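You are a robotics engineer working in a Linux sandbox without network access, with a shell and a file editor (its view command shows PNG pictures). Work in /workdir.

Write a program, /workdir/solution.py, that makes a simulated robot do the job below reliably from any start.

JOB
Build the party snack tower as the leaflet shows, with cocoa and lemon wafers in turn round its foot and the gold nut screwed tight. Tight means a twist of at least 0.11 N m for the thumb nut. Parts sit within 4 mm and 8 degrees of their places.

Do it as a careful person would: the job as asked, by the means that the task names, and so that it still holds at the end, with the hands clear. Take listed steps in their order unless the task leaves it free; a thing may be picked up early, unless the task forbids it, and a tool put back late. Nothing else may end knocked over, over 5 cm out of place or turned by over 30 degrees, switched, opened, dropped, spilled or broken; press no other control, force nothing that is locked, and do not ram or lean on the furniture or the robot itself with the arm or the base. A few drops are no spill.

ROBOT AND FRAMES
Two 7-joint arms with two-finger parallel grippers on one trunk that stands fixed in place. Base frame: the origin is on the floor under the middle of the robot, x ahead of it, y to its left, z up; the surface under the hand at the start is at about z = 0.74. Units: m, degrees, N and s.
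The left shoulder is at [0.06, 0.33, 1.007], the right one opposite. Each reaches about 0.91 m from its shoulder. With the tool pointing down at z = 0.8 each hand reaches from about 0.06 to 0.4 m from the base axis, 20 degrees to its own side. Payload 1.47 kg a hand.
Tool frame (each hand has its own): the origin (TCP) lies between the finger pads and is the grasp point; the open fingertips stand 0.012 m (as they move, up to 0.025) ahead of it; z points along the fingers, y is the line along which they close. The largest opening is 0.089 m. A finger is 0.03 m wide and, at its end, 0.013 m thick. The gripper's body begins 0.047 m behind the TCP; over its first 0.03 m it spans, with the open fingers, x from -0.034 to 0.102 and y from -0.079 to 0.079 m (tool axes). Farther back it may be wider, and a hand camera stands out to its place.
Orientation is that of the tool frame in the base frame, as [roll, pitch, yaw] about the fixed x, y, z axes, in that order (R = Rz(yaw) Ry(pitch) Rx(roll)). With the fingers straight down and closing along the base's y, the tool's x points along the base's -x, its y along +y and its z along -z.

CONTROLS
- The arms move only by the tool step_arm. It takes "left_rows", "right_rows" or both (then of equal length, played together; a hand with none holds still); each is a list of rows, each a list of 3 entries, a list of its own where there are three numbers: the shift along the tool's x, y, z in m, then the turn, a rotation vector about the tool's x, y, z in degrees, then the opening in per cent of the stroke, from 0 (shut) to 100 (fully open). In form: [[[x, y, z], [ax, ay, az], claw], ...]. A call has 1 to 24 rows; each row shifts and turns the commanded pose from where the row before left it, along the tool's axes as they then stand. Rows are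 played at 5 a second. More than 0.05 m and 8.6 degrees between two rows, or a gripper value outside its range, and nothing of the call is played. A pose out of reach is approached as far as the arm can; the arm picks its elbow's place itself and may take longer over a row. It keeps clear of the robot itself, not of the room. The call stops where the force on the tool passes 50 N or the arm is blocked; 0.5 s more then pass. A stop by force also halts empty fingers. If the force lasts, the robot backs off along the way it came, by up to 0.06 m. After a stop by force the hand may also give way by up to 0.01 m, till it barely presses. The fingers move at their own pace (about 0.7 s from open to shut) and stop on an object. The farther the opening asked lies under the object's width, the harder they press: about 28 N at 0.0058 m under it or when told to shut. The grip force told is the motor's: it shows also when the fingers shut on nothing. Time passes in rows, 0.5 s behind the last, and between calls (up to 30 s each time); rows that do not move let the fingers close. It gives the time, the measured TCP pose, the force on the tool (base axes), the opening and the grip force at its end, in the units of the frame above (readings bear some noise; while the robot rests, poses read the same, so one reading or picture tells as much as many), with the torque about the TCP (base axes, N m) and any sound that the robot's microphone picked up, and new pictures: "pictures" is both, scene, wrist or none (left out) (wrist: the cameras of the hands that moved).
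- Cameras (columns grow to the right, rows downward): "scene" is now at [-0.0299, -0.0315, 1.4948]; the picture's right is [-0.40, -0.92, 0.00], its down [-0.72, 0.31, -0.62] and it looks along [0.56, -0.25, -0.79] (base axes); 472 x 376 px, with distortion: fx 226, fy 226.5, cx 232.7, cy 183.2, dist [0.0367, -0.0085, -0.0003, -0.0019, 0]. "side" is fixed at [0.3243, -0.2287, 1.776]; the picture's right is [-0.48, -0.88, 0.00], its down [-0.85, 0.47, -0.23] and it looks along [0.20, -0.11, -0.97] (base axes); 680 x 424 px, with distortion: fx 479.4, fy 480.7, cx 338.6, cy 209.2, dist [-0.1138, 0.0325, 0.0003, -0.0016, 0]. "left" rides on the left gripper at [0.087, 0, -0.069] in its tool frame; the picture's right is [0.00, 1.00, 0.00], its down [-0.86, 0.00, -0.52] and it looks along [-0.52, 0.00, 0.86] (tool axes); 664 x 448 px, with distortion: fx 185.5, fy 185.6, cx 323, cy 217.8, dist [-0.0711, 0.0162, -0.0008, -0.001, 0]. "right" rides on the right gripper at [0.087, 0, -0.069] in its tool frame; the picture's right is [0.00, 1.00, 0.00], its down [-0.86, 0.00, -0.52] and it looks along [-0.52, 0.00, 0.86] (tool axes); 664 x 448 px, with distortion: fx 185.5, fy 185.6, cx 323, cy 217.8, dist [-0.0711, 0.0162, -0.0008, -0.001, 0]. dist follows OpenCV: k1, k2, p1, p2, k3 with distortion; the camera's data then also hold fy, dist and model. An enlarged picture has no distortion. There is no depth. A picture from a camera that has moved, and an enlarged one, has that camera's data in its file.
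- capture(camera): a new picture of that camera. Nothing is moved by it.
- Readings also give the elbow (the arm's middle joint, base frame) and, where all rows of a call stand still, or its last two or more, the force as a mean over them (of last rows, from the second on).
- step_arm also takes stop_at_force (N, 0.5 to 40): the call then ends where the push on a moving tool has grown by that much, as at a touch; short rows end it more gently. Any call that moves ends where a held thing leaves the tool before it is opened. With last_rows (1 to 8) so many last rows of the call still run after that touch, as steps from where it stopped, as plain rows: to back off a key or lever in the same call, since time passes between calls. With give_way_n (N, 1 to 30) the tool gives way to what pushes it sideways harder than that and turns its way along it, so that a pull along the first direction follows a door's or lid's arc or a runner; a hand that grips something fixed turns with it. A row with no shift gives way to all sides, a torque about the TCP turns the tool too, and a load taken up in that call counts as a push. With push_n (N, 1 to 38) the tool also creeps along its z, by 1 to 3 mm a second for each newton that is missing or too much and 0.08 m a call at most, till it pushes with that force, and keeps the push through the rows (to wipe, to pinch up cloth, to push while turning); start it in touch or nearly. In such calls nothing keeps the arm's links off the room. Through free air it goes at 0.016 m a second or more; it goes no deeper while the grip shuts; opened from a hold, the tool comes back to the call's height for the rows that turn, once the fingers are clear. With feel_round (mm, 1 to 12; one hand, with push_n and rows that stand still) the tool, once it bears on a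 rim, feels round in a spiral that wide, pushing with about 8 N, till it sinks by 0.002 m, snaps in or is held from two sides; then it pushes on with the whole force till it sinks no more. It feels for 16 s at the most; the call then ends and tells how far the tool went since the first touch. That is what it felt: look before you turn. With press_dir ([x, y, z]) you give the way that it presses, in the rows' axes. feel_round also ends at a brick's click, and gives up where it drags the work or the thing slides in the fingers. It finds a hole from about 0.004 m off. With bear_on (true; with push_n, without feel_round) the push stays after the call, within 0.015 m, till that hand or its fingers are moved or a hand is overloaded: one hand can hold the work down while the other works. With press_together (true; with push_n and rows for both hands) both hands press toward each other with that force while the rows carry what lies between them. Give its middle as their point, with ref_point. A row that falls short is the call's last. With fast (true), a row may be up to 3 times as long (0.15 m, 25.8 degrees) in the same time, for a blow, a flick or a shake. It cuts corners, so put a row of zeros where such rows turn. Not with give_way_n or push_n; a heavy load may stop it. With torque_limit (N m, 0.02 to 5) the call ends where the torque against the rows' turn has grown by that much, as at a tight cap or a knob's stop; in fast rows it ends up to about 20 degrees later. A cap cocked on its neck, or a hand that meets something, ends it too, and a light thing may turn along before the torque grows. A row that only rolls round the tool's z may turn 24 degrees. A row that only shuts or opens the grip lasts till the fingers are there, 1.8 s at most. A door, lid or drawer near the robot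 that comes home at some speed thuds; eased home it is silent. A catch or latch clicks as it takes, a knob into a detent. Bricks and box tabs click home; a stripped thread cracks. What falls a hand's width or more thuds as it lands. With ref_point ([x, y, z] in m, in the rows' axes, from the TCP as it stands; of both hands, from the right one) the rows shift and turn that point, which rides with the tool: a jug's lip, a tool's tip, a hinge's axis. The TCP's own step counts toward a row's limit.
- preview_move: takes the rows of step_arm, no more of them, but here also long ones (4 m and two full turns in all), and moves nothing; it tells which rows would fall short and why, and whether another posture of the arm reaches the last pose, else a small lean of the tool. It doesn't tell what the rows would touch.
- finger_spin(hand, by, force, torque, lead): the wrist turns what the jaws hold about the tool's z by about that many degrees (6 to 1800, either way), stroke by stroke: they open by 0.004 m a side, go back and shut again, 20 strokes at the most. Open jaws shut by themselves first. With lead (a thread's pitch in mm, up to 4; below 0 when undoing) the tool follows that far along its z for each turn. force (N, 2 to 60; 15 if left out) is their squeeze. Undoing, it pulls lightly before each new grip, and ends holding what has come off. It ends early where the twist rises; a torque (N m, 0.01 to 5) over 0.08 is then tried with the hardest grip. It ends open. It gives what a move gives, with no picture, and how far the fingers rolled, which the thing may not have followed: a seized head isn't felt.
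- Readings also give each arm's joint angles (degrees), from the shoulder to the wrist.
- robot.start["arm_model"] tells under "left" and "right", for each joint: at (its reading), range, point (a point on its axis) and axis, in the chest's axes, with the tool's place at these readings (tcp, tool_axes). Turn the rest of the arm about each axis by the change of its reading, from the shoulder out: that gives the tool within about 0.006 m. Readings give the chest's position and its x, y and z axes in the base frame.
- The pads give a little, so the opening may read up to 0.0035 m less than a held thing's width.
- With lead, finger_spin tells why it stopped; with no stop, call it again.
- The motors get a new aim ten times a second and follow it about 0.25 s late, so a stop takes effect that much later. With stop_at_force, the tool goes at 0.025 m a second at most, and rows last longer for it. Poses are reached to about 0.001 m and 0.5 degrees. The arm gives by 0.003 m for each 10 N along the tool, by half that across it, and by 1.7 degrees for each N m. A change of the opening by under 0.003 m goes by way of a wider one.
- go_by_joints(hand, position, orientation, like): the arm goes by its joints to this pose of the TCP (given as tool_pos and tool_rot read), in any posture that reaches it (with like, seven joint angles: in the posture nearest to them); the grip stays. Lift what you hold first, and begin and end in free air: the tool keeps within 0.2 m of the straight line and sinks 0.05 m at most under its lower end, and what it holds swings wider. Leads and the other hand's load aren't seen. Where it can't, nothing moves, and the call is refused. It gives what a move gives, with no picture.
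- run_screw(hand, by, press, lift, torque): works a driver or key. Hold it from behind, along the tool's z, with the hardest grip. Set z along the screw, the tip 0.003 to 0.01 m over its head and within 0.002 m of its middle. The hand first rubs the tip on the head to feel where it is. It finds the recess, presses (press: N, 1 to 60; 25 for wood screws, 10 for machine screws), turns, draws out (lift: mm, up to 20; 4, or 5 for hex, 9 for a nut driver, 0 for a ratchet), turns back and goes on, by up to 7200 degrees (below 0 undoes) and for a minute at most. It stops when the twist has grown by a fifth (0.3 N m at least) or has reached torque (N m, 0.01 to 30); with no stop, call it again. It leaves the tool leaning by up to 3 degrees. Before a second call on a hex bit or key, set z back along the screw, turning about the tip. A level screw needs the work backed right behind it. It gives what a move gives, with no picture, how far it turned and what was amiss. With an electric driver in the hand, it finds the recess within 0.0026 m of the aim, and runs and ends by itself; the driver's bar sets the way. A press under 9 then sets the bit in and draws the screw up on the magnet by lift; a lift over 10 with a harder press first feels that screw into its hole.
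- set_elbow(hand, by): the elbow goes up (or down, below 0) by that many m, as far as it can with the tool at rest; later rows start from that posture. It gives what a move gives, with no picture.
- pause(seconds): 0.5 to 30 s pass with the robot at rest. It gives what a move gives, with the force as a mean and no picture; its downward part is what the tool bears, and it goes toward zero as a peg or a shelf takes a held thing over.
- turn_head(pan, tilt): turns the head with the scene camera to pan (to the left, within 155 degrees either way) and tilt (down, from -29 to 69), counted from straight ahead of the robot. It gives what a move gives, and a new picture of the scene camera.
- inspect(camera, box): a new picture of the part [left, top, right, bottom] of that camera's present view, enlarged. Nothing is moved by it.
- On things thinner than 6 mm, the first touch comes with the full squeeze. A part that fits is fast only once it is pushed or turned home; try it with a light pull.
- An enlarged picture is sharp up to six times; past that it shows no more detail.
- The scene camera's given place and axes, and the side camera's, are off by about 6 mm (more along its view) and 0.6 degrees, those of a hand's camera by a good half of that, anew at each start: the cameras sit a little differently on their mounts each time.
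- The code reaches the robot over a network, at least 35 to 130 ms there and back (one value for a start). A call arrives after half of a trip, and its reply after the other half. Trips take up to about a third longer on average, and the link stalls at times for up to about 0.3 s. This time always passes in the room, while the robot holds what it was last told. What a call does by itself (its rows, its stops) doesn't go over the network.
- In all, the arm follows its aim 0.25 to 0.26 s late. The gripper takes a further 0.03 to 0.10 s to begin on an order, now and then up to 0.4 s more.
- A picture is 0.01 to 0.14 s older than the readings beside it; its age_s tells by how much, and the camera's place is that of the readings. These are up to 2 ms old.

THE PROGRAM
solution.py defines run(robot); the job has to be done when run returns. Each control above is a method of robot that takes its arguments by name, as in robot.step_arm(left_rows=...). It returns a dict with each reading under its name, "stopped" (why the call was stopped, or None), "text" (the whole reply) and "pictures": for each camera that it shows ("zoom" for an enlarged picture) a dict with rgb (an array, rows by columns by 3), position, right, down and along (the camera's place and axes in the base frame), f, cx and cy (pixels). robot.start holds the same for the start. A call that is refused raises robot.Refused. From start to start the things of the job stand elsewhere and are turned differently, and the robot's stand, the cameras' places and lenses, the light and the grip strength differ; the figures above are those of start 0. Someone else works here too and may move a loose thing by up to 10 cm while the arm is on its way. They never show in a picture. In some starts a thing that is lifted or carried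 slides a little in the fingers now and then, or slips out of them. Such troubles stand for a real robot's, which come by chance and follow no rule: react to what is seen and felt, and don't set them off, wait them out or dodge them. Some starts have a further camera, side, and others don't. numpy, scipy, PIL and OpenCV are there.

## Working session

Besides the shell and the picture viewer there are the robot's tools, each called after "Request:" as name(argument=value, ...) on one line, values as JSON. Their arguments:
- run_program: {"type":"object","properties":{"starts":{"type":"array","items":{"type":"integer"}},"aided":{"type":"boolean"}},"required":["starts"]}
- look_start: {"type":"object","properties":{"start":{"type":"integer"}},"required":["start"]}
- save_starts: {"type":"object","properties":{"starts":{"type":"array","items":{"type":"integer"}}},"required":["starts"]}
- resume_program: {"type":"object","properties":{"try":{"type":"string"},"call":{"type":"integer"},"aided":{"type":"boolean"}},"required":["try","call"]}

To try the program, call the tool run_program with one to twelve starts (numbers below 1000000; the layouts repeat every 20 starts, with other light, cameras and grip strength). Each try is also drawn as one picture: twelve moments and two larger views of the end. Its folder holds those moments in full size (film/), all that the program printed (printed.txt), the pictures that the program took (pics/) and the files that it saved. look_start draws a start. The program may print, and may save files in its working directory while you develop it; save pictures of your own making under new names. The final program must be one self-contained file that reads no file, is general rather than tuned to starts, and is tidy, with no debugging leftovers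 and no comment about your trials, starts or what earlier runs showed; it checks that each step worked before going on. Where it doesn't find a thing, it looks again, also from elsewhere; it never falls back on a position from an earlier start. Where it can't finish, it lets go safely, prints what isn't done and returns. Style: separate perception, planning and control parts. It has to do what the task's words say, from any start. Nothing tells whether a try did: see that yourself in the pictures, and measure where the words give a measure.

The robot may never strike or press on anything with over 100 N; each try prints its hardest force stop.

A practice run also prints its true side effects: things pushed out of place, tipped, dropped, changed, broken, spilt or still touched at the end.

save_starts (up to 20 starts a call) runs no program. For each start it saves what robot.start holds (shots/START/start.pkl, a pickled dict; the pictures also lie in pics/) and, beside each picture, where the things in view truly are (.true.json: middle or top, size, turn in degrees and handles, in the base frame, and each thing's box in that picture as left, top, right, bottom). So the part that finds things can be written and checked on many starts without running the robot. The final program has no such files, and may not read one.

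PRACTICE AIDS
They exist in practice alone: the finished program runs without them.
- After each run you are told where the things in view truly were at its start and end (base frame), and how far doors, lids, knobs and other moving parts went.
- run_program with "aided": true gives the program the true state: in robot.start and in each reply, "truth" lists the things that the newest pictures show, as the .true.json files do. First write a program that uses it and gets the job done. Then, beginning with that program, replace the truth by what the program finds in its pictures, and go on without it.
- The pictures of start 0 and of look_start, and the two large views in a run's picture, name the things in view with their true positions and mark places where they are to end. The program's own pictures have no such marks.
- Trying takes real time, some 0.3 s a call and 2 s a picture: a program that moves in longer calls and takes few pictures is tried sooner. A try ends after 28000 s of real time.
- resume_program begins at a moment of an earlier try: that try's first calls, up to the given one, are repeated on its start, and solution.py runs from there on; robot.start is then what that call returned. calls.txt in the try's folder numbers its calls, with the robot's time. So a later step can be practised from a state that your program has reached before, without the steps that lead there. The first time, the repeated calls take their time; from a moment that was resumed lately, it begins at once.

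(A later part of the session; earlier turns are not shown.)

```bash
cd /workdir; cat runs/027_start38/log.txt | cut -c1-220 | tail -80; cat src/z_debug.py
```

```text
   fits mint roll 52 17 16 12 9 (401.1 -388.8 739.7 y0.1 t0.0)
   fits mint roll 80 49 37 31 22 (403.2 -372.8 749.5 y-5.6 t90.0)
FOUND mint roll (403.2 -372.8 749.5 y-5.6 t90.0)80 2
STOCK missing [] 11s
STATE 643 t1324
PICK mint roll (403.2 -372.8 749.5 y-5.6 t90.0) tool (396.2 -444.6 767.2 y84.4 t120.0) w 0.02 True
  #644 t1341 step_10 z1.1350 e[0.8 -0.4 0.2] r[0.0 0.0 0.0] F[-0.8, -0.1, 0.5] Tz0.01 w0.0888 
  #645 t1346 go_by z0.8991 e[0.2 -0.3 -0.6] r F[-0.4, 0.6, 0.1] Tz0.03 w0.0888 
  #646 t1347 step_6 z0.8746 e[-0.4 0.1 -0.1] r[0.2 -0.1 -0.1] F[-0.2, 0.8, 0.2] Tz-0.04 w0.0888 
  #647 t1348 step_1 z0.8745 e[-0.4 0.2 -0.2] r[0.2 -0.2 -0.1] F[-0.5, -0.4, 0.6] Tz0.03 w0.0333 
  #648 t1350 pause z0.8745 e[-0.4 0.2 -0.2] r[0.2 -0.2 -0.1] F[0.3, -0.1, -0.4] Tz0.00 w0.0333 
  look #649 f318
   check hol:76(0.4) min:74(0.4)
  #650 t1352 step_1 z0.8744 e[0.4 0.3 -0.1] r[-0.2 0.3 -0.0] F[-1.0, -0.3, -0.1] Tz0.00 w0.0333 
  #651 t1357 step_21 z0.7703 e[0.6 0.5 0.1] r[-0.2 0.3 -0.1] F[-0.3, -0.3, 0.1] Tz0.01 w0.0333 
  #652 t1359 step_6 z0.7653 e[0.4 0.3 3.6] r[-0.1 0.3 -0.0] F[-0.5, 0.0, -0.5] Tz0.02 w0.0333 STOP 
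  #653 t1360 step_2 z0.7675 e[0.0 0.2 -0.3] r[-0.1 0.0 -0.0] F[-0.2, -1.0, -0.2] Tz0.01 w0.0333 
  #654 t1361 step_1 z0.7674 e[0.0 0.2 -0.4] r[-0.1 0.0 -0.0] F[0.1, 0.4, 0.0] Tz-0.03 w0.0196 
STATE 654 t1361
  #655 t1362 step_3 z0.7927 e[-0.1 0.8 -0.1] r[0.0 0.0 0.0] F[0.4, 0.5, -0.4] Tz-0.02 w0.0196 
  #656 t1365 go_by z1.3082 e[-0.2 0.2 0.2] r F[-0.7, 0.0, -0.8] Tz-0.01 w0.0196 
  #657 t1370 step_24 z1.1889 e[-1.0 0.5 0.9] r[-0.2 0.1 -0.0] F[0.6, -0.3, 0.2] Tz-0.03 w0.0196 
  #658 t1373 step_14 z1.1191 e[-0.7 0.4 1.1] r[-0.2 -0.0 -0.0] F[-0.4, -0.2, 0.1] Tz0.01 w0.0196 
  #659 t1374 pause z1.1188 e[-0.6 0.4 0.8] r[-0.2 0.1 -0.0] F[-0.6, 0.4, 0.1] Tz-0.04 w0.0196 
  look #660 f244
   load 65 moved [0.6 -0.2 1.1] [-0.1 0.0 0.0]
   tower 46 (408.0 -214.9 740.5 y22.2 t0.0) moved [-0.7 0.3 0.8] lean [0.2 -0.0 -0.9]
  #661 t1378 go_by z1.1459 e[0.1 0.1 -0.2] r F[0.4, 0.4, -0.6] Tz-0.02 w0.0196 
  #662 t1383 step_24 z1.0269 e[-0.5 0.6 0.8] r[0.1 0.0 0.2] F[0.1, 0.1, -0.6] Tz-0.03 w0.0196 
  #663 t1385 step_6 z0.9963 e[-0.9 1.1 0.2] r[0.1 0.0 0.2] F[0.5, 0.3, -1.5] Tz0.01 w0.0196 
  #664 t1386 pause z0.9967 e[-0.9 1.2 0.6] r[0.1 0.0 0.2] F[0.1, 0.0, 0.0] Tz0.00 w0.0196 
  look #665 f355
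   load 64 moved [0.1 -0.2 0.2] [0.0 -0.0 -0.0]
   tower 48 (407.9 -215.0 740.0 y22.0 t0.0) moved [-0.1 -0.2 0.3] lean [0.3 0.0 -0.7]
SEAT (366.9 -209.3 892.7 y81.3 t0.3) tool (349.3 -206.6 965.7 y171.1 t150.2)
  #666 t1391 step_1 z0.9953 e[-0.4 0.4 -0.4] r[-0.1 -0.1 -0.2] F[0.7, 0.5, -0.7] Tz0.02 w0.0196 
  #667 t1392 step_3 z0.9825 e[0.0 0.3 0.3] r[-0.0 -0.1 -0.1] F[-0.2, -0.4, -0.1] Tz0.02 w0.0196 
  #668 t1394 pause z0.9824 e[0.0 0.2 0.2] r[-0.1 -0.1 -0.1] F[-0.4, 0.1, -0.8] Tz-0.03 w0.0196 
  #669 t1396 step_7 z0.9659 e[0.2 -0.1 2.2] r[-0.1 -0.1 -0.1] F[-1.1, -0.3, 3.0] Tz-0.05 w0.0196 
INSERT mint roll True calls 4 [0.1 -0.2 0.2]
  #670 t1396 step_1 z0.9643 e[0.3 -0.1 0.6] r[-0.1 -0.1 -0.1] F[-0.7, 0.2, -0.6] Tz-0.06 w0.0264 
  #671 t1399 step_9 z1.0338 e[0.7 -1.2 0.1] r[-0.1 -0.1 -0.1] F[0.6, 0.1, 1.2] Tz0.01 w0.0264 
  #672 t1400 pause z1.0336 e[0.9 -1.3 -0.1] r[-0.1 -0.1 -0.1] F[0.4, -0.5, -0.4] Tz-0.01 w0.0264 
  look #673 f247
   tower 53 (407.8 -215.1 740.4 y21.4 t0.0) moved [-0.0 -0.1 0.7] lean [0.3 0.0 -0.6]
   fits mint roll 69 48 48 (365.9 -211.0 892.6 y170.7 t2.7)
EXAM mint roll True [-0.3 0.8 -0.5] tilt 2.8
  #674 t1404 step_3 z1.0584 e[0.1 0.8 -0.2] r[0.1 0.0 -0.1] F[-0.5, 0.1, -0.4] Tz-0.01 w0.0264 
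  #675 t1410 go_by z1.1028 e[0.5 -0.2 -0.2] r F[-0.2, 1.2, 0.5] Tz0.02 w0.0264 
  #676 t1411 step_5 z1.0780 e[-0.0 -0.2 0.0] r[-0.0 0.0 0.1] F[-0.9, -0.4, 0.6] Tz-0.01 w0.0264 
  #677 t1413 step_1 z1.0780 e[-0.1 -0.2 0.0] r[-0.0 0.0 0.1] F[-0.8, -0.7, 0.4] Tz-0.03 w0.0887 
  #678 t1414 pause z1.0780 e[-0.1 -0.2 0.0] r[-0.0 0.0 0.1] F[0.3, -0.1, 0.6] Tz0.01 w0.0887 
  look #679 f306
  #680 t1417 go_by z1.0777 e[-0.0 0.9 -0.3] r F[0.8, 0.3, 0.5] Tz-0.01 w0.0887 
  #681 t1418 pause z1.0779 e[-0.1 0.7 -0.1] r[0.1 -0.0 -0.1] F[1.1, -0.3, 0.2] Tz-0.04 w0.0887 
  look #682 f357
  #683 t1421 go_by z1.0779 e[-0.3 -0.2 -0.1] r F[-0.1, -0.1, -0.7] Tz0.02 w0.0887 
  #684 t1422 pause z1.0781 e[-0.0 -0.1 0.1] r[0.0 -0.1 0.2] F[-0.1, 0.0, -0.1] Tz0.01 w0.0887 
  look #685 f306
   tower 47 (408.5 -215.1 739.3 y21.3 t0.0) moved [0.7 0.0 -0.4] lean [0.2 0.0 -0.6]
   fits mint roll 68 68 34 (394.8 -175.5 892.1 y110.7 t0.8)
EXAM mint roll True [0.8 -0.6 -0.1] tilt 0.9
   fits mint roll 61 46 36 (368.3 -210.9 892.0 y170.4 t1.4)
EXAM mint roll True [-0.8 0.9 -0.1] tilt 1.6
   fits mint roll 70 47 38 (381.6 -247.3 892.0 y-129.4 t0.9)
EXAM mint roll True [-0.1 -0.5 0.2] tilt 0.7
   fits mint roll 65 41 41 (423.8 -254.5 892.2 y-69.4 t0.9)
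EXAM mint roll True [-0.1 0.8 0.4] tilt 0.8
   fits mint roll 65 63 34 (450.1 -222.6 892.3 y-9.5 t0.2)
EXAM mint roll True [-0.1 -0.1 0.4] tilt 0.4
   fits mint roll 65 54 48 (437.0 -182.8 892.0 y50.4 t1.8)
EXAM mint roll True [1.1 0.1 -0.0] tilt 2.0
   fits small collar 60 58 57 57 57 55 54 43 14 (409.2 -216.9 891.8 y-39.0 t0.3)
EXAM small collar True [-0.1 -1.3 -0.1] tilt 0.1
   fits star 68 35 25 (408.3 -215.9 930.4 y16.5 t0.1)
EXAM star True [-0.6 0.1 -0.8] tilt 0.1
  #686 t1431 go_by z1.0255 e[-0.3 -0.0 0.0] r F[-0.4, -0.1, 0.7] Tz-0.01 w0.0887 
  #687 t1432 pause z1.0254 e[-0.3 0.2 -0.1] r[0.0 0.1 -0.0] F[-0.1, 0.6, 0.2] Tz-0.01 w0.0887 
  look #688 f258
END t1432


# ---------------- development only ----------------
import pickle, time, os, traceback, json
class D:
    n = 0; log = None; views = []; b = None; t = 0
CFG = json.load(open('/workdir/dev/cfg.json'))
SH = {s.name: s for s in SOUGHT + (BASE,)}
def say(*a): print(*a, file=D.log, flush=True)
def pp(p): return '(%.1f %.1f %.1f y%.1f t%.1f)' % (*(1000 * p[:3, 3]), heading(p), tilt(p))
def mm(v): return '[' + ' '.join('%.1f' % (1000 * x) for x in v) + ']'
def dg(v): return '[' + ' '.join('%.1f' % x for x in v) + ']'
def wrap(owner, name):
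    def deco(f):
        old = getattr(owner, name) if owner else globals()[name]
        new = lambda *a, **k: f(old, *a, **k)
        setattr(owner, name, new) if owner else globals().__setitem__(name, new)
    return deco
@wrap(Arm, 'call')
def _(old, self, control, **k):
    try: r = old(self, control, **k)
    except Mishap as m: say('REFUSED', str(m)[:150], np.round(k.get('like', 0)), self.reading('joint angles')); raise
    D.n += 1; D.t = r.get('time', D.t)
    extra = ' | '.join(l[:110] for l in r['text'].split('\n') if not l.startswith(('left_', 'right_', 'chest', 'head', 'time', 'right joints', 'left joints')) and 'as was asked' not in l)
    if control != 'inspect':
        say('  #%d t%.0f %s%s z%.4f e%s r%s F%s Tz%.2f w%.4f %s%s' % (D.n, D.t, control[:5], len(k.get('right_rows', [])) or '', self.pose[2, 3], mm((self.pose - (self.aim if control != 'go_by_joints' else shift(*k['position'])))[:3, 3]), dg(rotation_between(self.aim, self.pose)) if control != 'go_by_joints' else '', self.reading('wrist_force'), self.reading('ft_torque')[2], self.reading('opening'), 'J7 %.0f ' % self.reading('joint angles')[6] * (control == 'finger_spin') + 'STOP ' * bool(r['stopped']), extra))
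    else: D.pic = r['pictures']['zoom']
    return r
@wrap(Arm, 'look')
def _(old, self, points):
    v = old(self, points); v.rgb = D.pic['rgb']; v.n = D.n
    ok, buf = cv2.imencode('.png', v.rgb)
    pickle.dump(dict(n=D.n, png=buf, pic={k: x for k, x in D.pic.items() if k != 'rgb'}, tool=self.pose, opening=self.reading('opening'), state=state(D.b, False)), open('v/%04d.pkl' % D.n, 'wb'))
    say('  look #%d f%.0f' % (D.n, v.focal)); return v
def overlay(views, parts, tag):
    for v in views:
        im = cv2.resize(v.rgb, None, fx=1.5, fy=1.5, interpolation=cv2.INTER_CUBIC); keep, v.load = v.load, []
        for t in traces(parts + keep, [v], []):
            for u in t.pixels: cv2.circle(im, (int((u[0] * 1.5 + .25) * 16), int((u[1] * 1.5 + .25) * 16)), 13, (0, 255, 0), -1, cv2.LINE_AA, 4)
        v.load = keep
        cv2.imwrite('o/%04d_%s.jpg' % (v.n, tag), im[..., ::-1], [1, 88])
def sc(x): return '--' if x is None else '%d' % (100 * x)
@wrap(None, 'fit_guesses')
def _(old, shape, *a, **k):
    f = old(shape, *a, **k); say('   fits', shape.name, ' '.join(sc(x) for x, _ in f[:9]), pp(f[0][1].pose) if f else ''); return f
@wrap(None, 'calibrate')
def _(old, cam, base, views, others):
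    old(cam, base, views, others); say('CAL', len(views), mm(cam.correction[:3, 3]), np.round(rotation_between(np.eye(4), cam.correction), 2), pp(base.pose))
@wrap(None, 'follow_load')
def _(old, load, view, others):
    before = load.pose; s = old(load, view, others); m = np.zeros((1, 3))
    say('   load', sc(s), 'moved', mm((carry(load.pose, m) - carry(before, m))[0]), dg(rotation_between(inverse(before), inverse(load.pose)))); return s
@wrap(Tower, 'follow')
def _(old, self, views, others):
    before = self.pose.copy(); s = old(self, views, others)
    say('   tower', sc(s), pp(self.pose), 'moved', mm((self.pose - before)[:3, 3]), 'lean', dg(rotation_between(np.eye(4), self.lean))); return s
@wrap(Scene, 'follow_tower')
def _(old, self, views):
    r = old(self, views); overlay(views[-1:], self.tower.parts, 'tower'); return r
@wrap(Scene, 'follow')
def _(old, self, part, views):
    before = part.middle; s = old(self, part, views); D.line.append('%s:%s(%.1f)' % (part.shape.name[:3], sc(s), 1000 * np.linalg.norm(part.middle - before))); return s
@wrap(Scene, 'check')
def _(old, self, parts, views):
    D.line = []; r = old(self, parts, views); say('   check', ' '.join(D.line))
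    if len(views) == 1: overlay(views, self.parts(), 'check')
    return r
@wrap(Scene, 'take_stock')
def _(old, self, views, wanted, **k):
    t = time.process_time(); r = old(self, views, wanted, **k); say('STOCK missing', [s.name for s in SOUGHT if len(self.having(s)) < wanted.count(s)], '%.0fs' % (time.process_time() - t)); overlay(views, self.parts(), 'stock'); return r
@wrap(Scene, 'seek')
def _(old, self, shape, count, views, fallen, least):
    r = old(self, shape, count, views, fallen, least)
    if fallen: say('FOUND', shape.name, *[pp(p.pose) + sc(x) for x, p in r], len(views))
    return r
@wrap(Scene, 'examine')
def _(old, self, slot, views):
    p, ok = old(self, slot, views)
    if p is not None:
        e = inverse(self.tower.place_of(slot)) @ p.pose; m = slot.shape.middle
        say('EXAM', slot.shape.name, ok, mm(carry(e, m[None])[0] - m), 'tilt %.1f' % tilt(e))
    else: say('EXAM', slot.shape.name, 'not seen')
    return p, ok
@wrap(Builder, 'pick')
def _(old, self, part, tool, load):
    say('PICK', part.shape.name, pp(part.pose), 'tool', pp(tool), 'w', load.grip.width, load.grip.final); return old(self, part, tool, load)
@wrap(Planner, 'lay_by')
def _(old, self, load, slots):
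    t = time.process_time(); r = old(self, load, slots); say('LAY', pp(r), '%.0fs' % (time.process_time() - t)); return r
@wrap(Planner, 'raking')
def _(old, self, part):
    tool, way = old(self, part); say('RAKE', part.shape.name, pp(tool), mm(way)); return tool, way
@wrap(Builder, 'line_up')
def _(old, self, slots):
    slot, seat = old(self, slots); say('SEAT', pp(seat), 'tool', pp(seat @ inverse(self.arm.load.pose))); return slot, seat
for _name in ('insert', 'lower_round_wafers'):
    @wrap(Builder, _name)
    def _(old, self, slot, seat):
        n = D.n; r = old(self, slot, seat); say('INSERT', slot.shape.name, r, 'calls', D.n - n, mm((inverse(seat) @ self.arm.pose @ self.arm.load.pose)[:3, 3])); return r
def state(b, full=True):
    s, a = b.scene, b.arm; slots = sum(b.steps, []); L = a.load
    d = dict(n=D.n, table=s.table, pose=s.tower.pose.copy(), lean=s.tower.lean, filled=[slots.index(x) for x in s.tower.filled], loose=[(p.shape.name, p.pose) for p in s.loose], corr=a.camera.correction, wood=a.camera.wood, width=a.width, aim=a.aim, unsure=b.unsure, tight=b.tight,
             load=L and (L.shape.name, L.pose, L.origin, GRIPS[L.shape].index(L.grip), L.tries))
    if full: d.update(bare=np.packbits(s.bare), backdrop=s.backdrop.astype(np.float16), readings={k: v for k, v in a.readings.items() if k not in ('pictures',)})
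    return d
def restore(b, d):
    s, a = b.scene, b.arm; slots = sum(b.steps, [])
    s.table, s.tower.pose, s.tower.lean, s.tower.filled = d['table'], d['pose'], d['lean'], [slots[i] for i in d['filled']]
    s.loose = [Part(SH[n], p) for n, p in d['loose']]; a.camera.correction, a.camera.wood, a.width, a.aim, b.unsure, b.tight = d['corr'], d['wood'], d['width'], d['aim'], d['unsure'], d['tight']
    a.load = None
    if d['load']:
        n, pose, origin, g, tries = d['load']; a.load = Load(Part(SH[n], origin), np.eye(4), GRIPS[SH[n]][g]); a.load.pose, a.load.tries = pose, tries
    if 'bare' in d:
        s.bare = np.unpackbits(d['bare'])[:s.bare.size].reshape(s.bare.shape) > 0; s.backdrop = d['backdrop'].astype(np.float32); a.readings = d['readings']
@wrap(Builder, 'advance')
def _(old, self, step):
    pickle.dump(state(self), open('s/%04d.pkl' % D.n, 'wb')); say('STATE', D.n, 't%.0f' % D.t)
    try: old(self, step)
    except Mishap as m: say('MISHAP #%d' % D.n, m); raise
@wrap(Builder, 'travel')
def _(old, self, goal):
    arm = self.arm; todo = CFG.get('drop', {})
    if arm.load is not None and todo.get(arm.load.shape.name, 0) > 0:
        todo[arm.load.shape.name] -= 1; rng = np.random.default_rng(int(1e6 * abs(self.scene.tower.pose[0, 3])) + D.n + CFG.get('seed', 0))
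        share = max(0, rng.uniform(-0.4, 0.7)) if 'share' not in CFG else CFG['share']; h = rng.uniform(0.05, 0.1) if not share else rng.uniform(0.115, 0.14)
        say('DROPTEST', arm.load.shape.name, '%.2f %.2f' % (h, share))
        self.rise(h)
        if share: old(self, arm.kinematics.first_reached([shift(*k * share * (goal - arm.aim)[:2, 3]) @ arm.aim for k in (1, .5, 0)]))
        L, arm.load = arm.load, None
        arm.set_fingers(L.grip.wide + 0.01); arm.set_fingers(0); arm.load = L; arm.check_load()
    return old(self, goal)
def run(robot):
    D.log = open('log.txt', 'w')
    for d in 'vos': os.makedirs(d, exist_ok=True)
    resumed = robot.start['time'] > 1
    if resumed: robot.start = pickle.load(open('/workdir/runs/%s/start.pkl' % CFG['run'], 'rb'))
    pickle.dump(dict(robot.start), open('start.pkl', 'wb'))
    D.b = b = Builder(robot)
    try:
        try:
            if resumed:
                restore(b, pickle.load(open('/workdir/runs/%s/s/%04d.pkl' % (CFG['run'], CFG['call']), 'rb'))); D.n = CFG['call']
                for f in sorted(os.listdir('/workdir/runs/%s/v' % CFG['run']))[:12]:
                    d = pickle.load(open('/workdir/runs/%s/v/%s' % (CFG['run'], f), 'rb'))
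                    b.scene.first_views.append(View(dict(d['pic'], rgb=cv2.imdecode(d['png'], 1)), b.arm.camera, Part(hand_model(round(1000 * d['opening']))[0], d['tool'])))
            else: b.survey()
            pickle.dump(state(b), open('s/%04d.pkl' % D.n, 'wb'))
            if CFG.get('exp'): exec(open('/workdir/dev/' + CFG['exp']).read(), dict(globals(), b=b)); return say('END')
            if 'steps' in CFG:
                for step in b.steps[:CFG['steps']]: b.build(step)
            else: b.finish()
        except Mishap as m: print('Giving up', m); say('GIVEUP', m)
        b.withdraw()
        b.report() if CFG.get('steps', 99) > 8 else 0
    except Exception:
        say(traceback.format_exc()); print(traceback.format_exc()[-400:])
    say('END t%.0f' % D.t)
```

View /workdir/runs/027_start38/film.png

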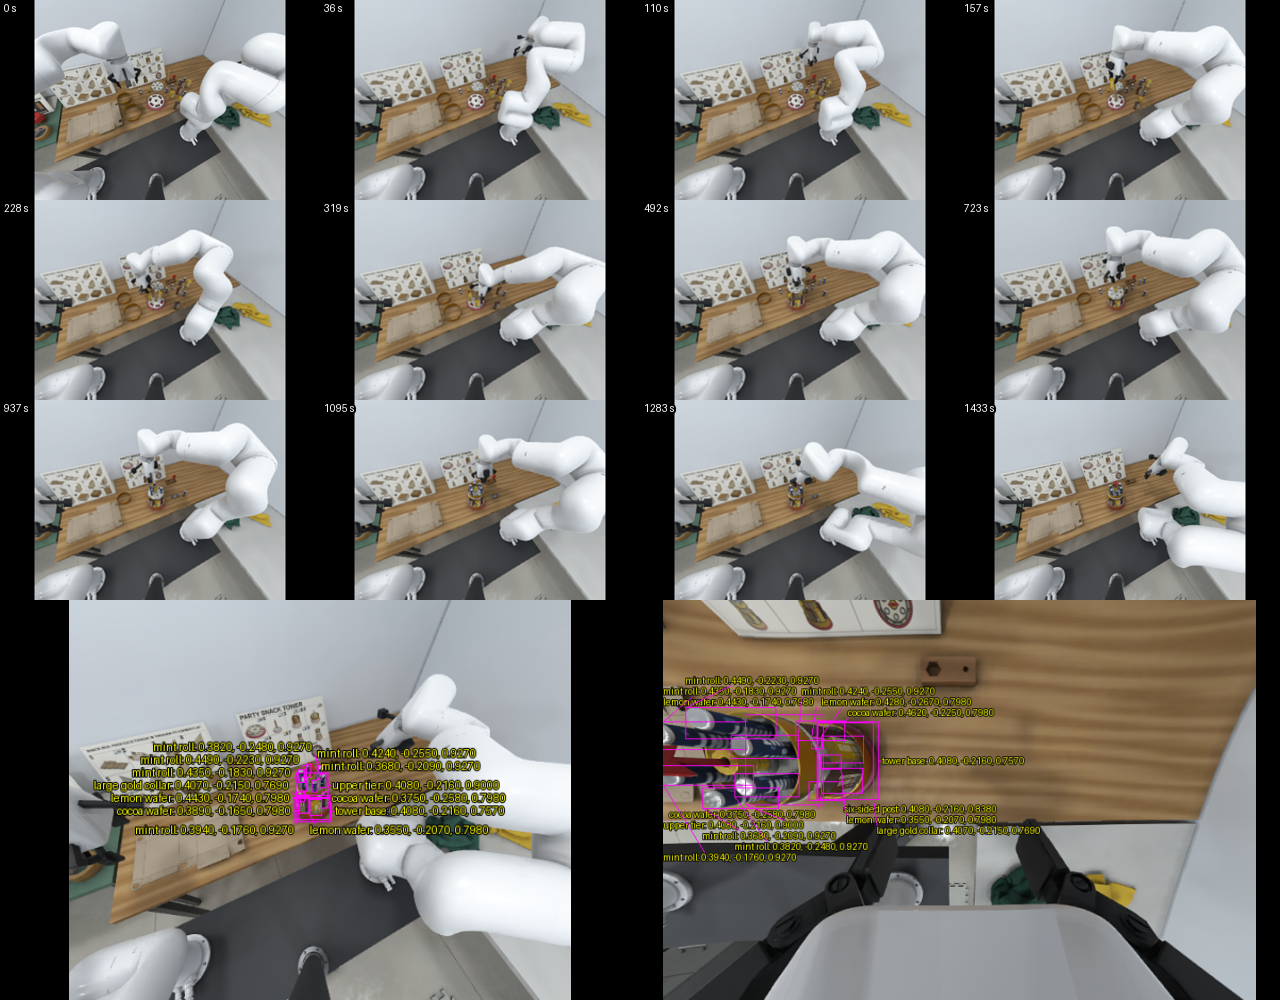

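```bash
cd /workdir; head -150 runs/027_start38/log.txt | cut -c1-200 | grep -v '^  #.*\(pause\|go_by\)' | head -130
```

```text
STATE 536 t0
PICK star (590.2 -499.5 744.1 y89.6 t0.0) tool (590.2 -499.5 823.9 y-90.4 t180.0) w 0.008 True
  #537 t1100 step_3 z1.0323 e[-0.4 0.0 -0.8] r[-0.0 0.1 -0.0] F[0.7, -1.4, 0.1] Tz-0.04 w0.0068 
  #539 t1102 step_1 z0.8797 e[0.2 -0.2 -0.2] r[-0.2 -0.2 -0.0] F[0.3, 0.8, 0.1] Tz0.00 w0.0209 
  look #541 f281
   check hol:57(0.3) sta:82(0.5)
  #542 t1106 step_1 z0.8803 e[0.2 0.2 0.5] r[0.3 0.0 0.2] F[-0.8, -0.2, -0.5] Tz0.02 w0.0209 
  #543 t1109 step_12 z0.8238 e[-0.1 0.1 -0.1] r[0.3 0.0 0.2] F[-0.6, -0.3, -1.0] Tz0.03 w0.0209 
  #544 t1110 step_1 z0.8238 e[-0.1 0.1 -0.1] r[0.3 0.0 0.2] F[-0.4, 0.7, -0.4] Tz0.01 w0.0081 
STATE 544 t1110
DROPTEST star 0.12 0.30
  #545 t1114 step_16 z0.9460 e[-0.8 0.6 -1.4] r[0.3 0.0 0.2] F[-0.5, -0.6, -0.2] Tz-0.01 w0.0081 
  #547 t1117 step_1 z0.9473 e[-0.1 0.1 -0.1] r[-0.0 -0.1 -0.0] F[0.6, -0.7, 0.1] Tz0.02 w0.0316 heard: thud
  #548 t1118 step_1 z0.9473 e[-0.1 0.1 -0.1] r[-0.0 -0.1 -0.0] F[-0.2, -0.1, -0.3] Tz0.03 w0.0003 
MISHAP #548 the star has slipped out of the fingers
STATE 548 t1118
  #550 t1122 step_1 z1.0255 e[-0.0 -0.1 0.0] r[-0.0 -0.1 -0.0] F[-0.6, -0.4, 0.9] Tz0.01 w0.0885 
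  look #552 f256
  look #555 f257
   tower 59 (408.7 -215.6 738.8 y21.8 t0.0) moved [-0.2 0.2 -0.9] lean [0.4 -0.1 -1.6]
   check hol:69(0.4)
   fits star 0 0 0 0 0 0 0 0 0 (589.1 -434.8 744.1 y-131.5 t0.0)
   fits star 70 41 41 40 12 2 (528.8 -371.0 743.5 y99.3 t90.0)
FOUND star (528.8 -371.0 743.5 y99.3 t90.0)70 2
STOCK missing [] 17s
STATE 555 t1126
PICK star (528.8 -371.0 743.5 y99.3 t90.0) tool (549.6 -367.6 764.6 y9.3 t180.0) w 0.008 True
  #557 t1151 step_1 z0.8748 e[-0.1 0.5 0.1] r[-0.0 0.1 0.1] F[-0.2, 0.4, -0.3] Tz0.00 w0.0209 
  look #559 f268
   check hol:63(0.8) sta:75(0.6)
  #560 t1155 step_1 z0.8750 e[-0.6 -0.7 0.2] r[0.0 0.2 -0.0] F[-0.1, -0.8, 0.6] Tz0.03 w0.0209 
  #561 t1160 step_22 z0.7663 e[-0.4 -1.2 -1.3] r[0.0 0.1 -0.0] F[-0.2, -0.4, 0.5] Tz0.01 w0.0209 
  #562 t1161 step_4 z0.7654 e[-0.0 -0.4 3.8] r[0.0 0.1 -0.0] F[-0.4, -1.2, 1.3] Tz0.00 w0.0209 STOP 
  #563 t1162 step_1 z0.7654 e[-0.1 0.1 0.0] r[0.0 0.0 0.0] F[0.6, 0.7, 0.4] Tz-0.01 w0.0209 
  #564 t1163 step_1 z0.7654 e[-0.1 0.0 0.0] r[0.0 0.0 0.0] F[-0.1, 0.5, 0.9] Tz-0.01 w0.0080 
STATE 564 t1163
LAY (374.0 -696.1 743.5 y0.0 t90.0) 0s
  #565 t1165 step_5 z0.8150 e[0.0 0.2 -0.4] r[0.0 0.0 0.0] F[0.2, -1.1, 0.7] Tz-0.01 w0.0080 
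  #567 t1168 step_6 z0.8052 e[-0.6 0.1 -0.2] r[0.1 -0.1 -0.1] F[0.0, -0.6, -0.5] Tz0.00 w0.0080 
  look #569 f418
   load 79 moved [-0.0 -0.4 -1.0] [0.0 -0.0 0.1]
  #570 t1171 step_2 z0.7987 e[0.1 0.0 -0.7] r[-0.1 0.3 0.2] F[-0.7, 0.8, 0.5] Tz0.00 w0.0080 
  #571 t1175 step_14 z0.7655 e[0.9 -0.2 5.1] r[-0.1 0.3 0.2] F[0.1, 0.7, 1.4] Tz0.03 w0.0080 STOP 
  #572 t1176 step_1 z0.7655 e[0.1 0.0 0.0] r[0.0 0.0 0.0] F[0.4, 0.0, 1.1] Tz-0.01 w0.0146 
  #573 t1177 step_6 z0.7949 e[-0.3 0.1 -0.6] r[0.0 0.0 0.0] F[-0.3, 0.4, -0.4] Tz0.02 w0.0146 
  #574 t1179 step_7 z0.8451 e[-0.8 0.3 -0.4] r[0.0 0.0 0.0] F[0.7, 0.1, -0.5] Tz0.01 w0.0146 
STATE 574 t1179
PICK star (374.0 -696.1 743.5 y0.0 t90.0) tool (374.0 -734.2 766.2 y90.0 t125.0) w 0.008 True
  #576 t1185 step_1 z0.8744 e[-0.1 0.2 -0.3] r[0.0 0.1 -0.2] F[-0.5, 0.4, 0.9] Tz-0.01 w0.0209 
  look #578 f305
   check sta:78(0.8)
  #579 t1188 step_1 z0.8748 e[-0.0 -0.1 0.4] r[-0.0 -0.4 0.1] F[-0.9, -0.1, -0.5] Tz-0.01 w0.0209 
  #580 t1193 step_22 z0.7706 e[-0.4 -0.8 1.4] r[-0.0 -0.2 0.1] F[-0.2, 0.2, 0.9] Tz0.02 w0.0209 
  #581 t1195 step_5 z0.7668 e[-0.3 -0.9 3.6] r[-0.0 -0.2 0.1] F[-0.4, 0.0, 0.9] Tz0.01 w0.0209 STOP 
  #582 t1195 step_1 z0.7668 e[0.0 0.0 0.0] r[0.0 0.0 0.0] F[0.0, 0.2, 0.0] Tz0.00 w0.0209 
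  #583 t1196 step_1 z0.7668 e[-0.1 0.0 0.0] r[0.0 -0.1 0.0] F[0.8, -0.2, 0.0] Tz-0.02 w0.0080 
STATE 583 t1196
  #584 t1198 step_5 z0.8168 e[-0.1 0.3 -0.0] r[0.0 0.0 0.1] F[-0.6, -0.7, 0.6] Tz-0.01 w0.0080 
  look #587 f244
   load 50 moved [-0.0 0.8 -0.0] [0.0 0.0 0.1]
   tower 46 (408.2 -214.5 739.2 y22.8 t0.0) moved [-0.4 1.1 -0.5] lean [0.4 -0.1 -1.8]
  #589 t1208 step_5 z1.0064 e[-0.2 -0.3 0.7] r[0.2 -0.2 -0.0] F[-0.9, 0.0, 0.6] Tz0.00 w0.0080 
  look #591 f258
   load 62 moved [-0.2 0.6 -0.3] [0.0 0.0 0.1]
   tower 46 (408.8 -215.5 738.9 y23.4 t0.0) moved [0.6 -1.1 -0.8] lean [0.4 -0.1 -1.9]
SEAT (409.0 -216.7 931.1 y21.5 t0.4) tool (399.3 -195.8 969.9 y111.2 t145.4)
  #592 t1213 step_1 z1.0044 e[0.1 0.3 -0.5] r[-0.2 0.2 0.1] F[-0.6, -0.8, 0.6] Tz-0.02 w0.0080 
  #593 t1214 step_3 z0.9898 e[0.1 0.2 -0.4] r[-0.1 0.2 0.1] F[0.0, 0.6, 0.1] Tz0.00 w0.0080 
  #595 t1218 step_8 z0.9732 e[0.8 0.1 5.3] r[-0.2 0.2 0.3] F[0.8, 0.1, 1.1] Tz-0.01 w0.0080 STOP 
INSERT star True calls 4 [0.9 -0.0 3.2]
  #596 t1219 step_1 z0.9731 e[0.2 0.2 -0.1] r[0.3 -0.4 -0.2] F[0.2, 0.6, 0.4] Tz0.02 w0.0141 
  #597 t1221 step_7 z0.9978 e[-0.7 0.2 -0.2] r[0.2 -0.4 -0.2] F[-0.2, 0.4, 0.0] Tz0.00 w0.0141 
  #598 t1223 step_9 z1.0671 e[0.1 -0.0 -0.9] r[0.2 -0.3 -0.2] F[-0.4, -0.2, 0.0] Tz0.01 w0.0141 
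  look #600 f279
   tower 47 (408.7 -215.4 739.1 y22.0 t0.0) moved [-0.1 0.1 -0.6] lean [0.4 -0.1 -1.1]
   fits star 76 23 22 (408.7 -215.9 930.1 y18.9 t3.0)
EXAM star True [1.3 -0.6 -1.1] tilt 2.7
  #601 t1229 step_3 z1.0925 e[0.1 -0.4 0.6] r[-0.1 0.1 -0.1] F[0.6, 0.4, -1.0] Tz0.05 w0.0141 
  #603 t1234 step_1 z1.0765 e[-0.0 -0.3 -0.5] r[0.1 0.2 -0.1] F[0.0, -0.4, 0.6] Tz0.02 w0.0885 
  look #605 f306
  look #608 f356
  look #611 f304
   tower 43 (408.8 -214.7 739.2 y21.7 t0.0) moved [0.1 0.8 -0.5] lean [0.3 -0.0 -0.6]
   fits mint roll 64 60 34 (393.7 -174.6 892.7 y111.0 t1.2)
EXAM mint roll True [1.2 -0.4 0.4] tilt 0.9
   fits mint roll 31 30 25 (366.4 -212.8 903.7 y171.1 t4.7)
EXAM mint roll not seen
   fits mint roll 65 65 37 (381.9 -247.4 892.1 y-128.8 t0.8)
EXAM mint roll True [-0.0 -0.7 0.2] tilt 0.6
   fits mint roll 64 41 39 (424.3 -254.0 891.7 y-69.0 t0.6)
EXAM mint roll True [-0.3 0.7 -0.2] tilt 0.5
   fits mint roll 61 41 35 (450.0 -222.5 892.2 y-9.0 t0.3)
EXAM mint roll True [-0.3 -0.4 0.2] tilt 0.5
   fits mint roll 55 45 39 (436.8 -182.2 893.7 y51.0 t2.2)
EXAM mint roll True [1.0 0.6 1.5] tilt 2.4
   fits small collar 63 61 58 57 56 54 51 47 20 (409.2 -216.7 892.0 y-38.5 t0.6)
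EXAM small collar True [-0.3 -1.4 -0.0] tilt 0.3
   fits star 66 41 23 (408.3 -216.0 930.6 y16.9 t3.0)
EXAM star True [1.0 -1.1 -0.7] tilt 2.8
STATE 611 t1244
MISHAP #611 no mint roll is to be found
STATE 611 t1244
  look #614 f306
  look #617 f356
  look #620 f304
   tower 46 (408.5 -214.9 739.0 y21.6 t0.0) moved [-0.3 -0.3 -0.6] lean [0.3 0.0 -0.4]
   fits mint roll 65 60 34 (393.8 -174.7 892.4 y111.2 t0.9)
EXAM mint roll True [1.3 -0.6 0.3] tilt 0.6
   fits mint roll 32 30 30 (367.2 -207.8 894.4 y171.2 t3.7)
EXAM mint roll not seen
   fits mint roll 66 66 39 (381.8 -247.0 892.1 y-128.9 t1.0)
EXAM mint roll True [-0.3 -0.9 0.3] tilt 0.7
   fits mint roll 64 46 40 (424.3 -254.0 891.5 y-69.1 t0.6)
EXAM mint roll True [-0.4 0.8 -0.2] tilt 0.5
   fits mint roll 62 61 31 (450.3 -222.3 891.9 y-9.1 t0.4)
EXAM mint roll True [-0.1 -0.1 0.1] tilt 0.6
   fits mint roll 55 53 46 (436.4 -182.4 894.0 y50.9 t2.2)
EXAM mint roll True [1.1 0.8 2.0] tilt 2.4
```

```bash
cd /workdir; grep -n 'DROPTEST\|PICK\|FOUND\|LAY\|RAKE\|MISHAP\|INSERT\|EXAM\|STOCK\|heard' runs/026_start38/log.txt | cut -c1-170 | sed -n '25,100p'
```

```text
382:EXAM large collar True [-0.0 -0.0 -0.2] tilt 0.1
384:PICK upper tier (585.6 -304.6 739.6 y30.1 t0.0) tool (585.6 -304.6 782.9 y-149.9 t180.0) w 0.032 True
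414:INSERT upper tier True calls 4 [0.0 -0.3 0.2]
421:EXAM upper tier True [-0.1 -0.1 0.3] tilt 0.4
423:PICK nut (556.4 -200.1 739.6 y-0.5 t0.0) tool (556.4 -200.1 781.3 y29.5 t180.0) w 0.03 True
452:INSERT nut True calls 4 [0.4 0.2 7.5]
480:EXAM nut True [0.2 0.1 1.1] tilt 0.5
482:PICK mint roll (496.1 -428.1 739.6 y-26.4 t0.0) tool (496.1 -428.1 813.7 y3.6 t180.0) w 0.02 True
493:DROPTEST mint roll 0.13 0.57
496:  #341 t740 step_1 z0.9391 e[0.2 0.1 -0.6] r[-0.1 0.0 -0.1] F[-0.3, 0.1, 0.5] Tz0.03 w0.0426 heard: thud
498:MISHAP #342 the mint roll has slipped out of the fingers
511:FOUND mint roll (400.6 -371.8 749.5 y-18.1 t90.0)81 2
512:STOCK missing [] 7s
514:PICK mint roll (477.8 -355.1 739.6 y0.2 t0.0) tool (477.8 -355.1 813.7 y-119.8 t180.0) w 0.02 True
543:INSERT mint roll True calls 4 [-0.0 -0.4 -0.3]
550:EXAM mint roll False [1.6 1.0 4.9] tilt 4.0
563:EXAM mint roll True [0.1 -0.7 -0.1] tilt 1.7
565:PICK mint roll (516.3 -532.9 739.6 y0.6 t0.0) tool (516.3 -532.9 813.7 y-119.4 t180.0) w 0.02 True
594:INSERT mint roll True calls 4 [-0.7 -0.3 -1.2]
601:EXAM mint roll True [-0.1 -0.2 -1.1] tilt 1.6
603:PICK mint roll (521.6 -590.0 739.6 y-0.6 t0.0) tool (521.6 -590.0 813.7 y29.4 t180.0) w 0.02 True
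630:INSERT mint roll True calls 4 [-0.6 0.4 -1.5]
637:EXAM mint roll True [-0.2 -0.1 -0.1] tilt 0.1
639:PICK mint roll (569.4 -118.2 739.6 y-0.7 t0.0) tool (569.4 -118.2 813.7 y29.3 t180.0) w 0.02 True
668:INSERT mint roll True calls 4 [0.7 0.3 -0.7]
675:EXAM mint roll True [0.3 0.1 0.0] tilt 0.2
677:PICK mint roll (374.4 -492.9 739.6 y0.6 t0.0) tool (374.4 -492.9 813.7 y-179.4 t180.0) w 0.02 True
708:INSERT mint roll True calls 4 [0.1 -0.4 -0.3]
715:EXAM mint roll True [1.1 0.5 -0.1] tilt 1.6
717:PICK mint roll (400.5 -371.9 749.5 y-18.5 t90.0) tool (379.6 -440.9 771.5 y47.4 t118.9) w 0.02 True
749:INSERT mint roll True calls 4 [0.4 -0.3 0.1]
756:EXAM mint roll True [0.0 -0.2 -0.2] tilt 0.3
758:PICK small collar (565.5 42.9 739.6 y0.4 t0.0) tool (565.0 103.3 786.1 y-179.6 t180.0) w 0.002 True
786:INSERT small collar True calls 4 [-0.0 0.0 -1.3]
793:EXAM small collar True [0.4 -0.8 -0.9] tilt 0.2
795:PICK star (590.2 -499.5 744.1 y89.6 t0.0) tool (590.2 -499.5 823.9 y-90.4 t180.0) w 0.008 True
806:DROPTEST star 0.07 0.00
810:MISHAP #547 the star has slipped out of the fingers
822:FOUND star (590.9 -499.9 744.1 y-97.7 t0.0)77 2
823:STOCK missing [] 2s
825:PICK star (590.9 -499.9 744.1 y-97.7 t0.0) tool (590.9 -499.9 823.9 y82.3 t180.0) w 0.008 True
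853:INSERT star True calls 4 [-0.8 -1.2 8.7]
855:  #576 t1164 step_9 z1.0979 e[-0.1 -0.1 -0.3] r[-0.2 -0.5 -0.1] F[0.2, -0.6, 0.3] Tz-0.01 w0.0155 heard: thud
860:EXAM star not seen
873:EXAM star not seen
874:MISHAP #588 the star does not sit right
887:EXAM star not seen
899:FOUND star 2
900:STOCK missing ['star'] 72s
912:FOUND star 4
913:STOCK missing ['star'] 76s
931:FOUND star 8
932:STOCK missing ['star'] 72s
950:FOUND star 8
951:STOCK missing ['star'] 74s
969:FOUND star 8
970:STOCK missing ['star'] 75s
972:MISHAP #645 no star is to be found
985:FOUND star 2
986:STOCK missing ['star'] 71s
998:FOUND star 4
999:STOCK missing ['star'] 72s
1017:FOUND star 8
1018:STOCK missing ['star'] 66s
1036:FOUND star 8
1037:STOCK missing ['star'] 59s
1055:FOUND star 8
1056:STOCK missing ['star'] 59s
1058:MISHAP #693 no star is to be found
1071:FOUND star 2
1072:STOCK missing ['star'] 55s
1084:FOUND star 4
1085:STOCK missing ['star'] 61s
1103:FOUND star 8
1104:STOCK missing ['star'] 63s
1122:FOUND star 8
```

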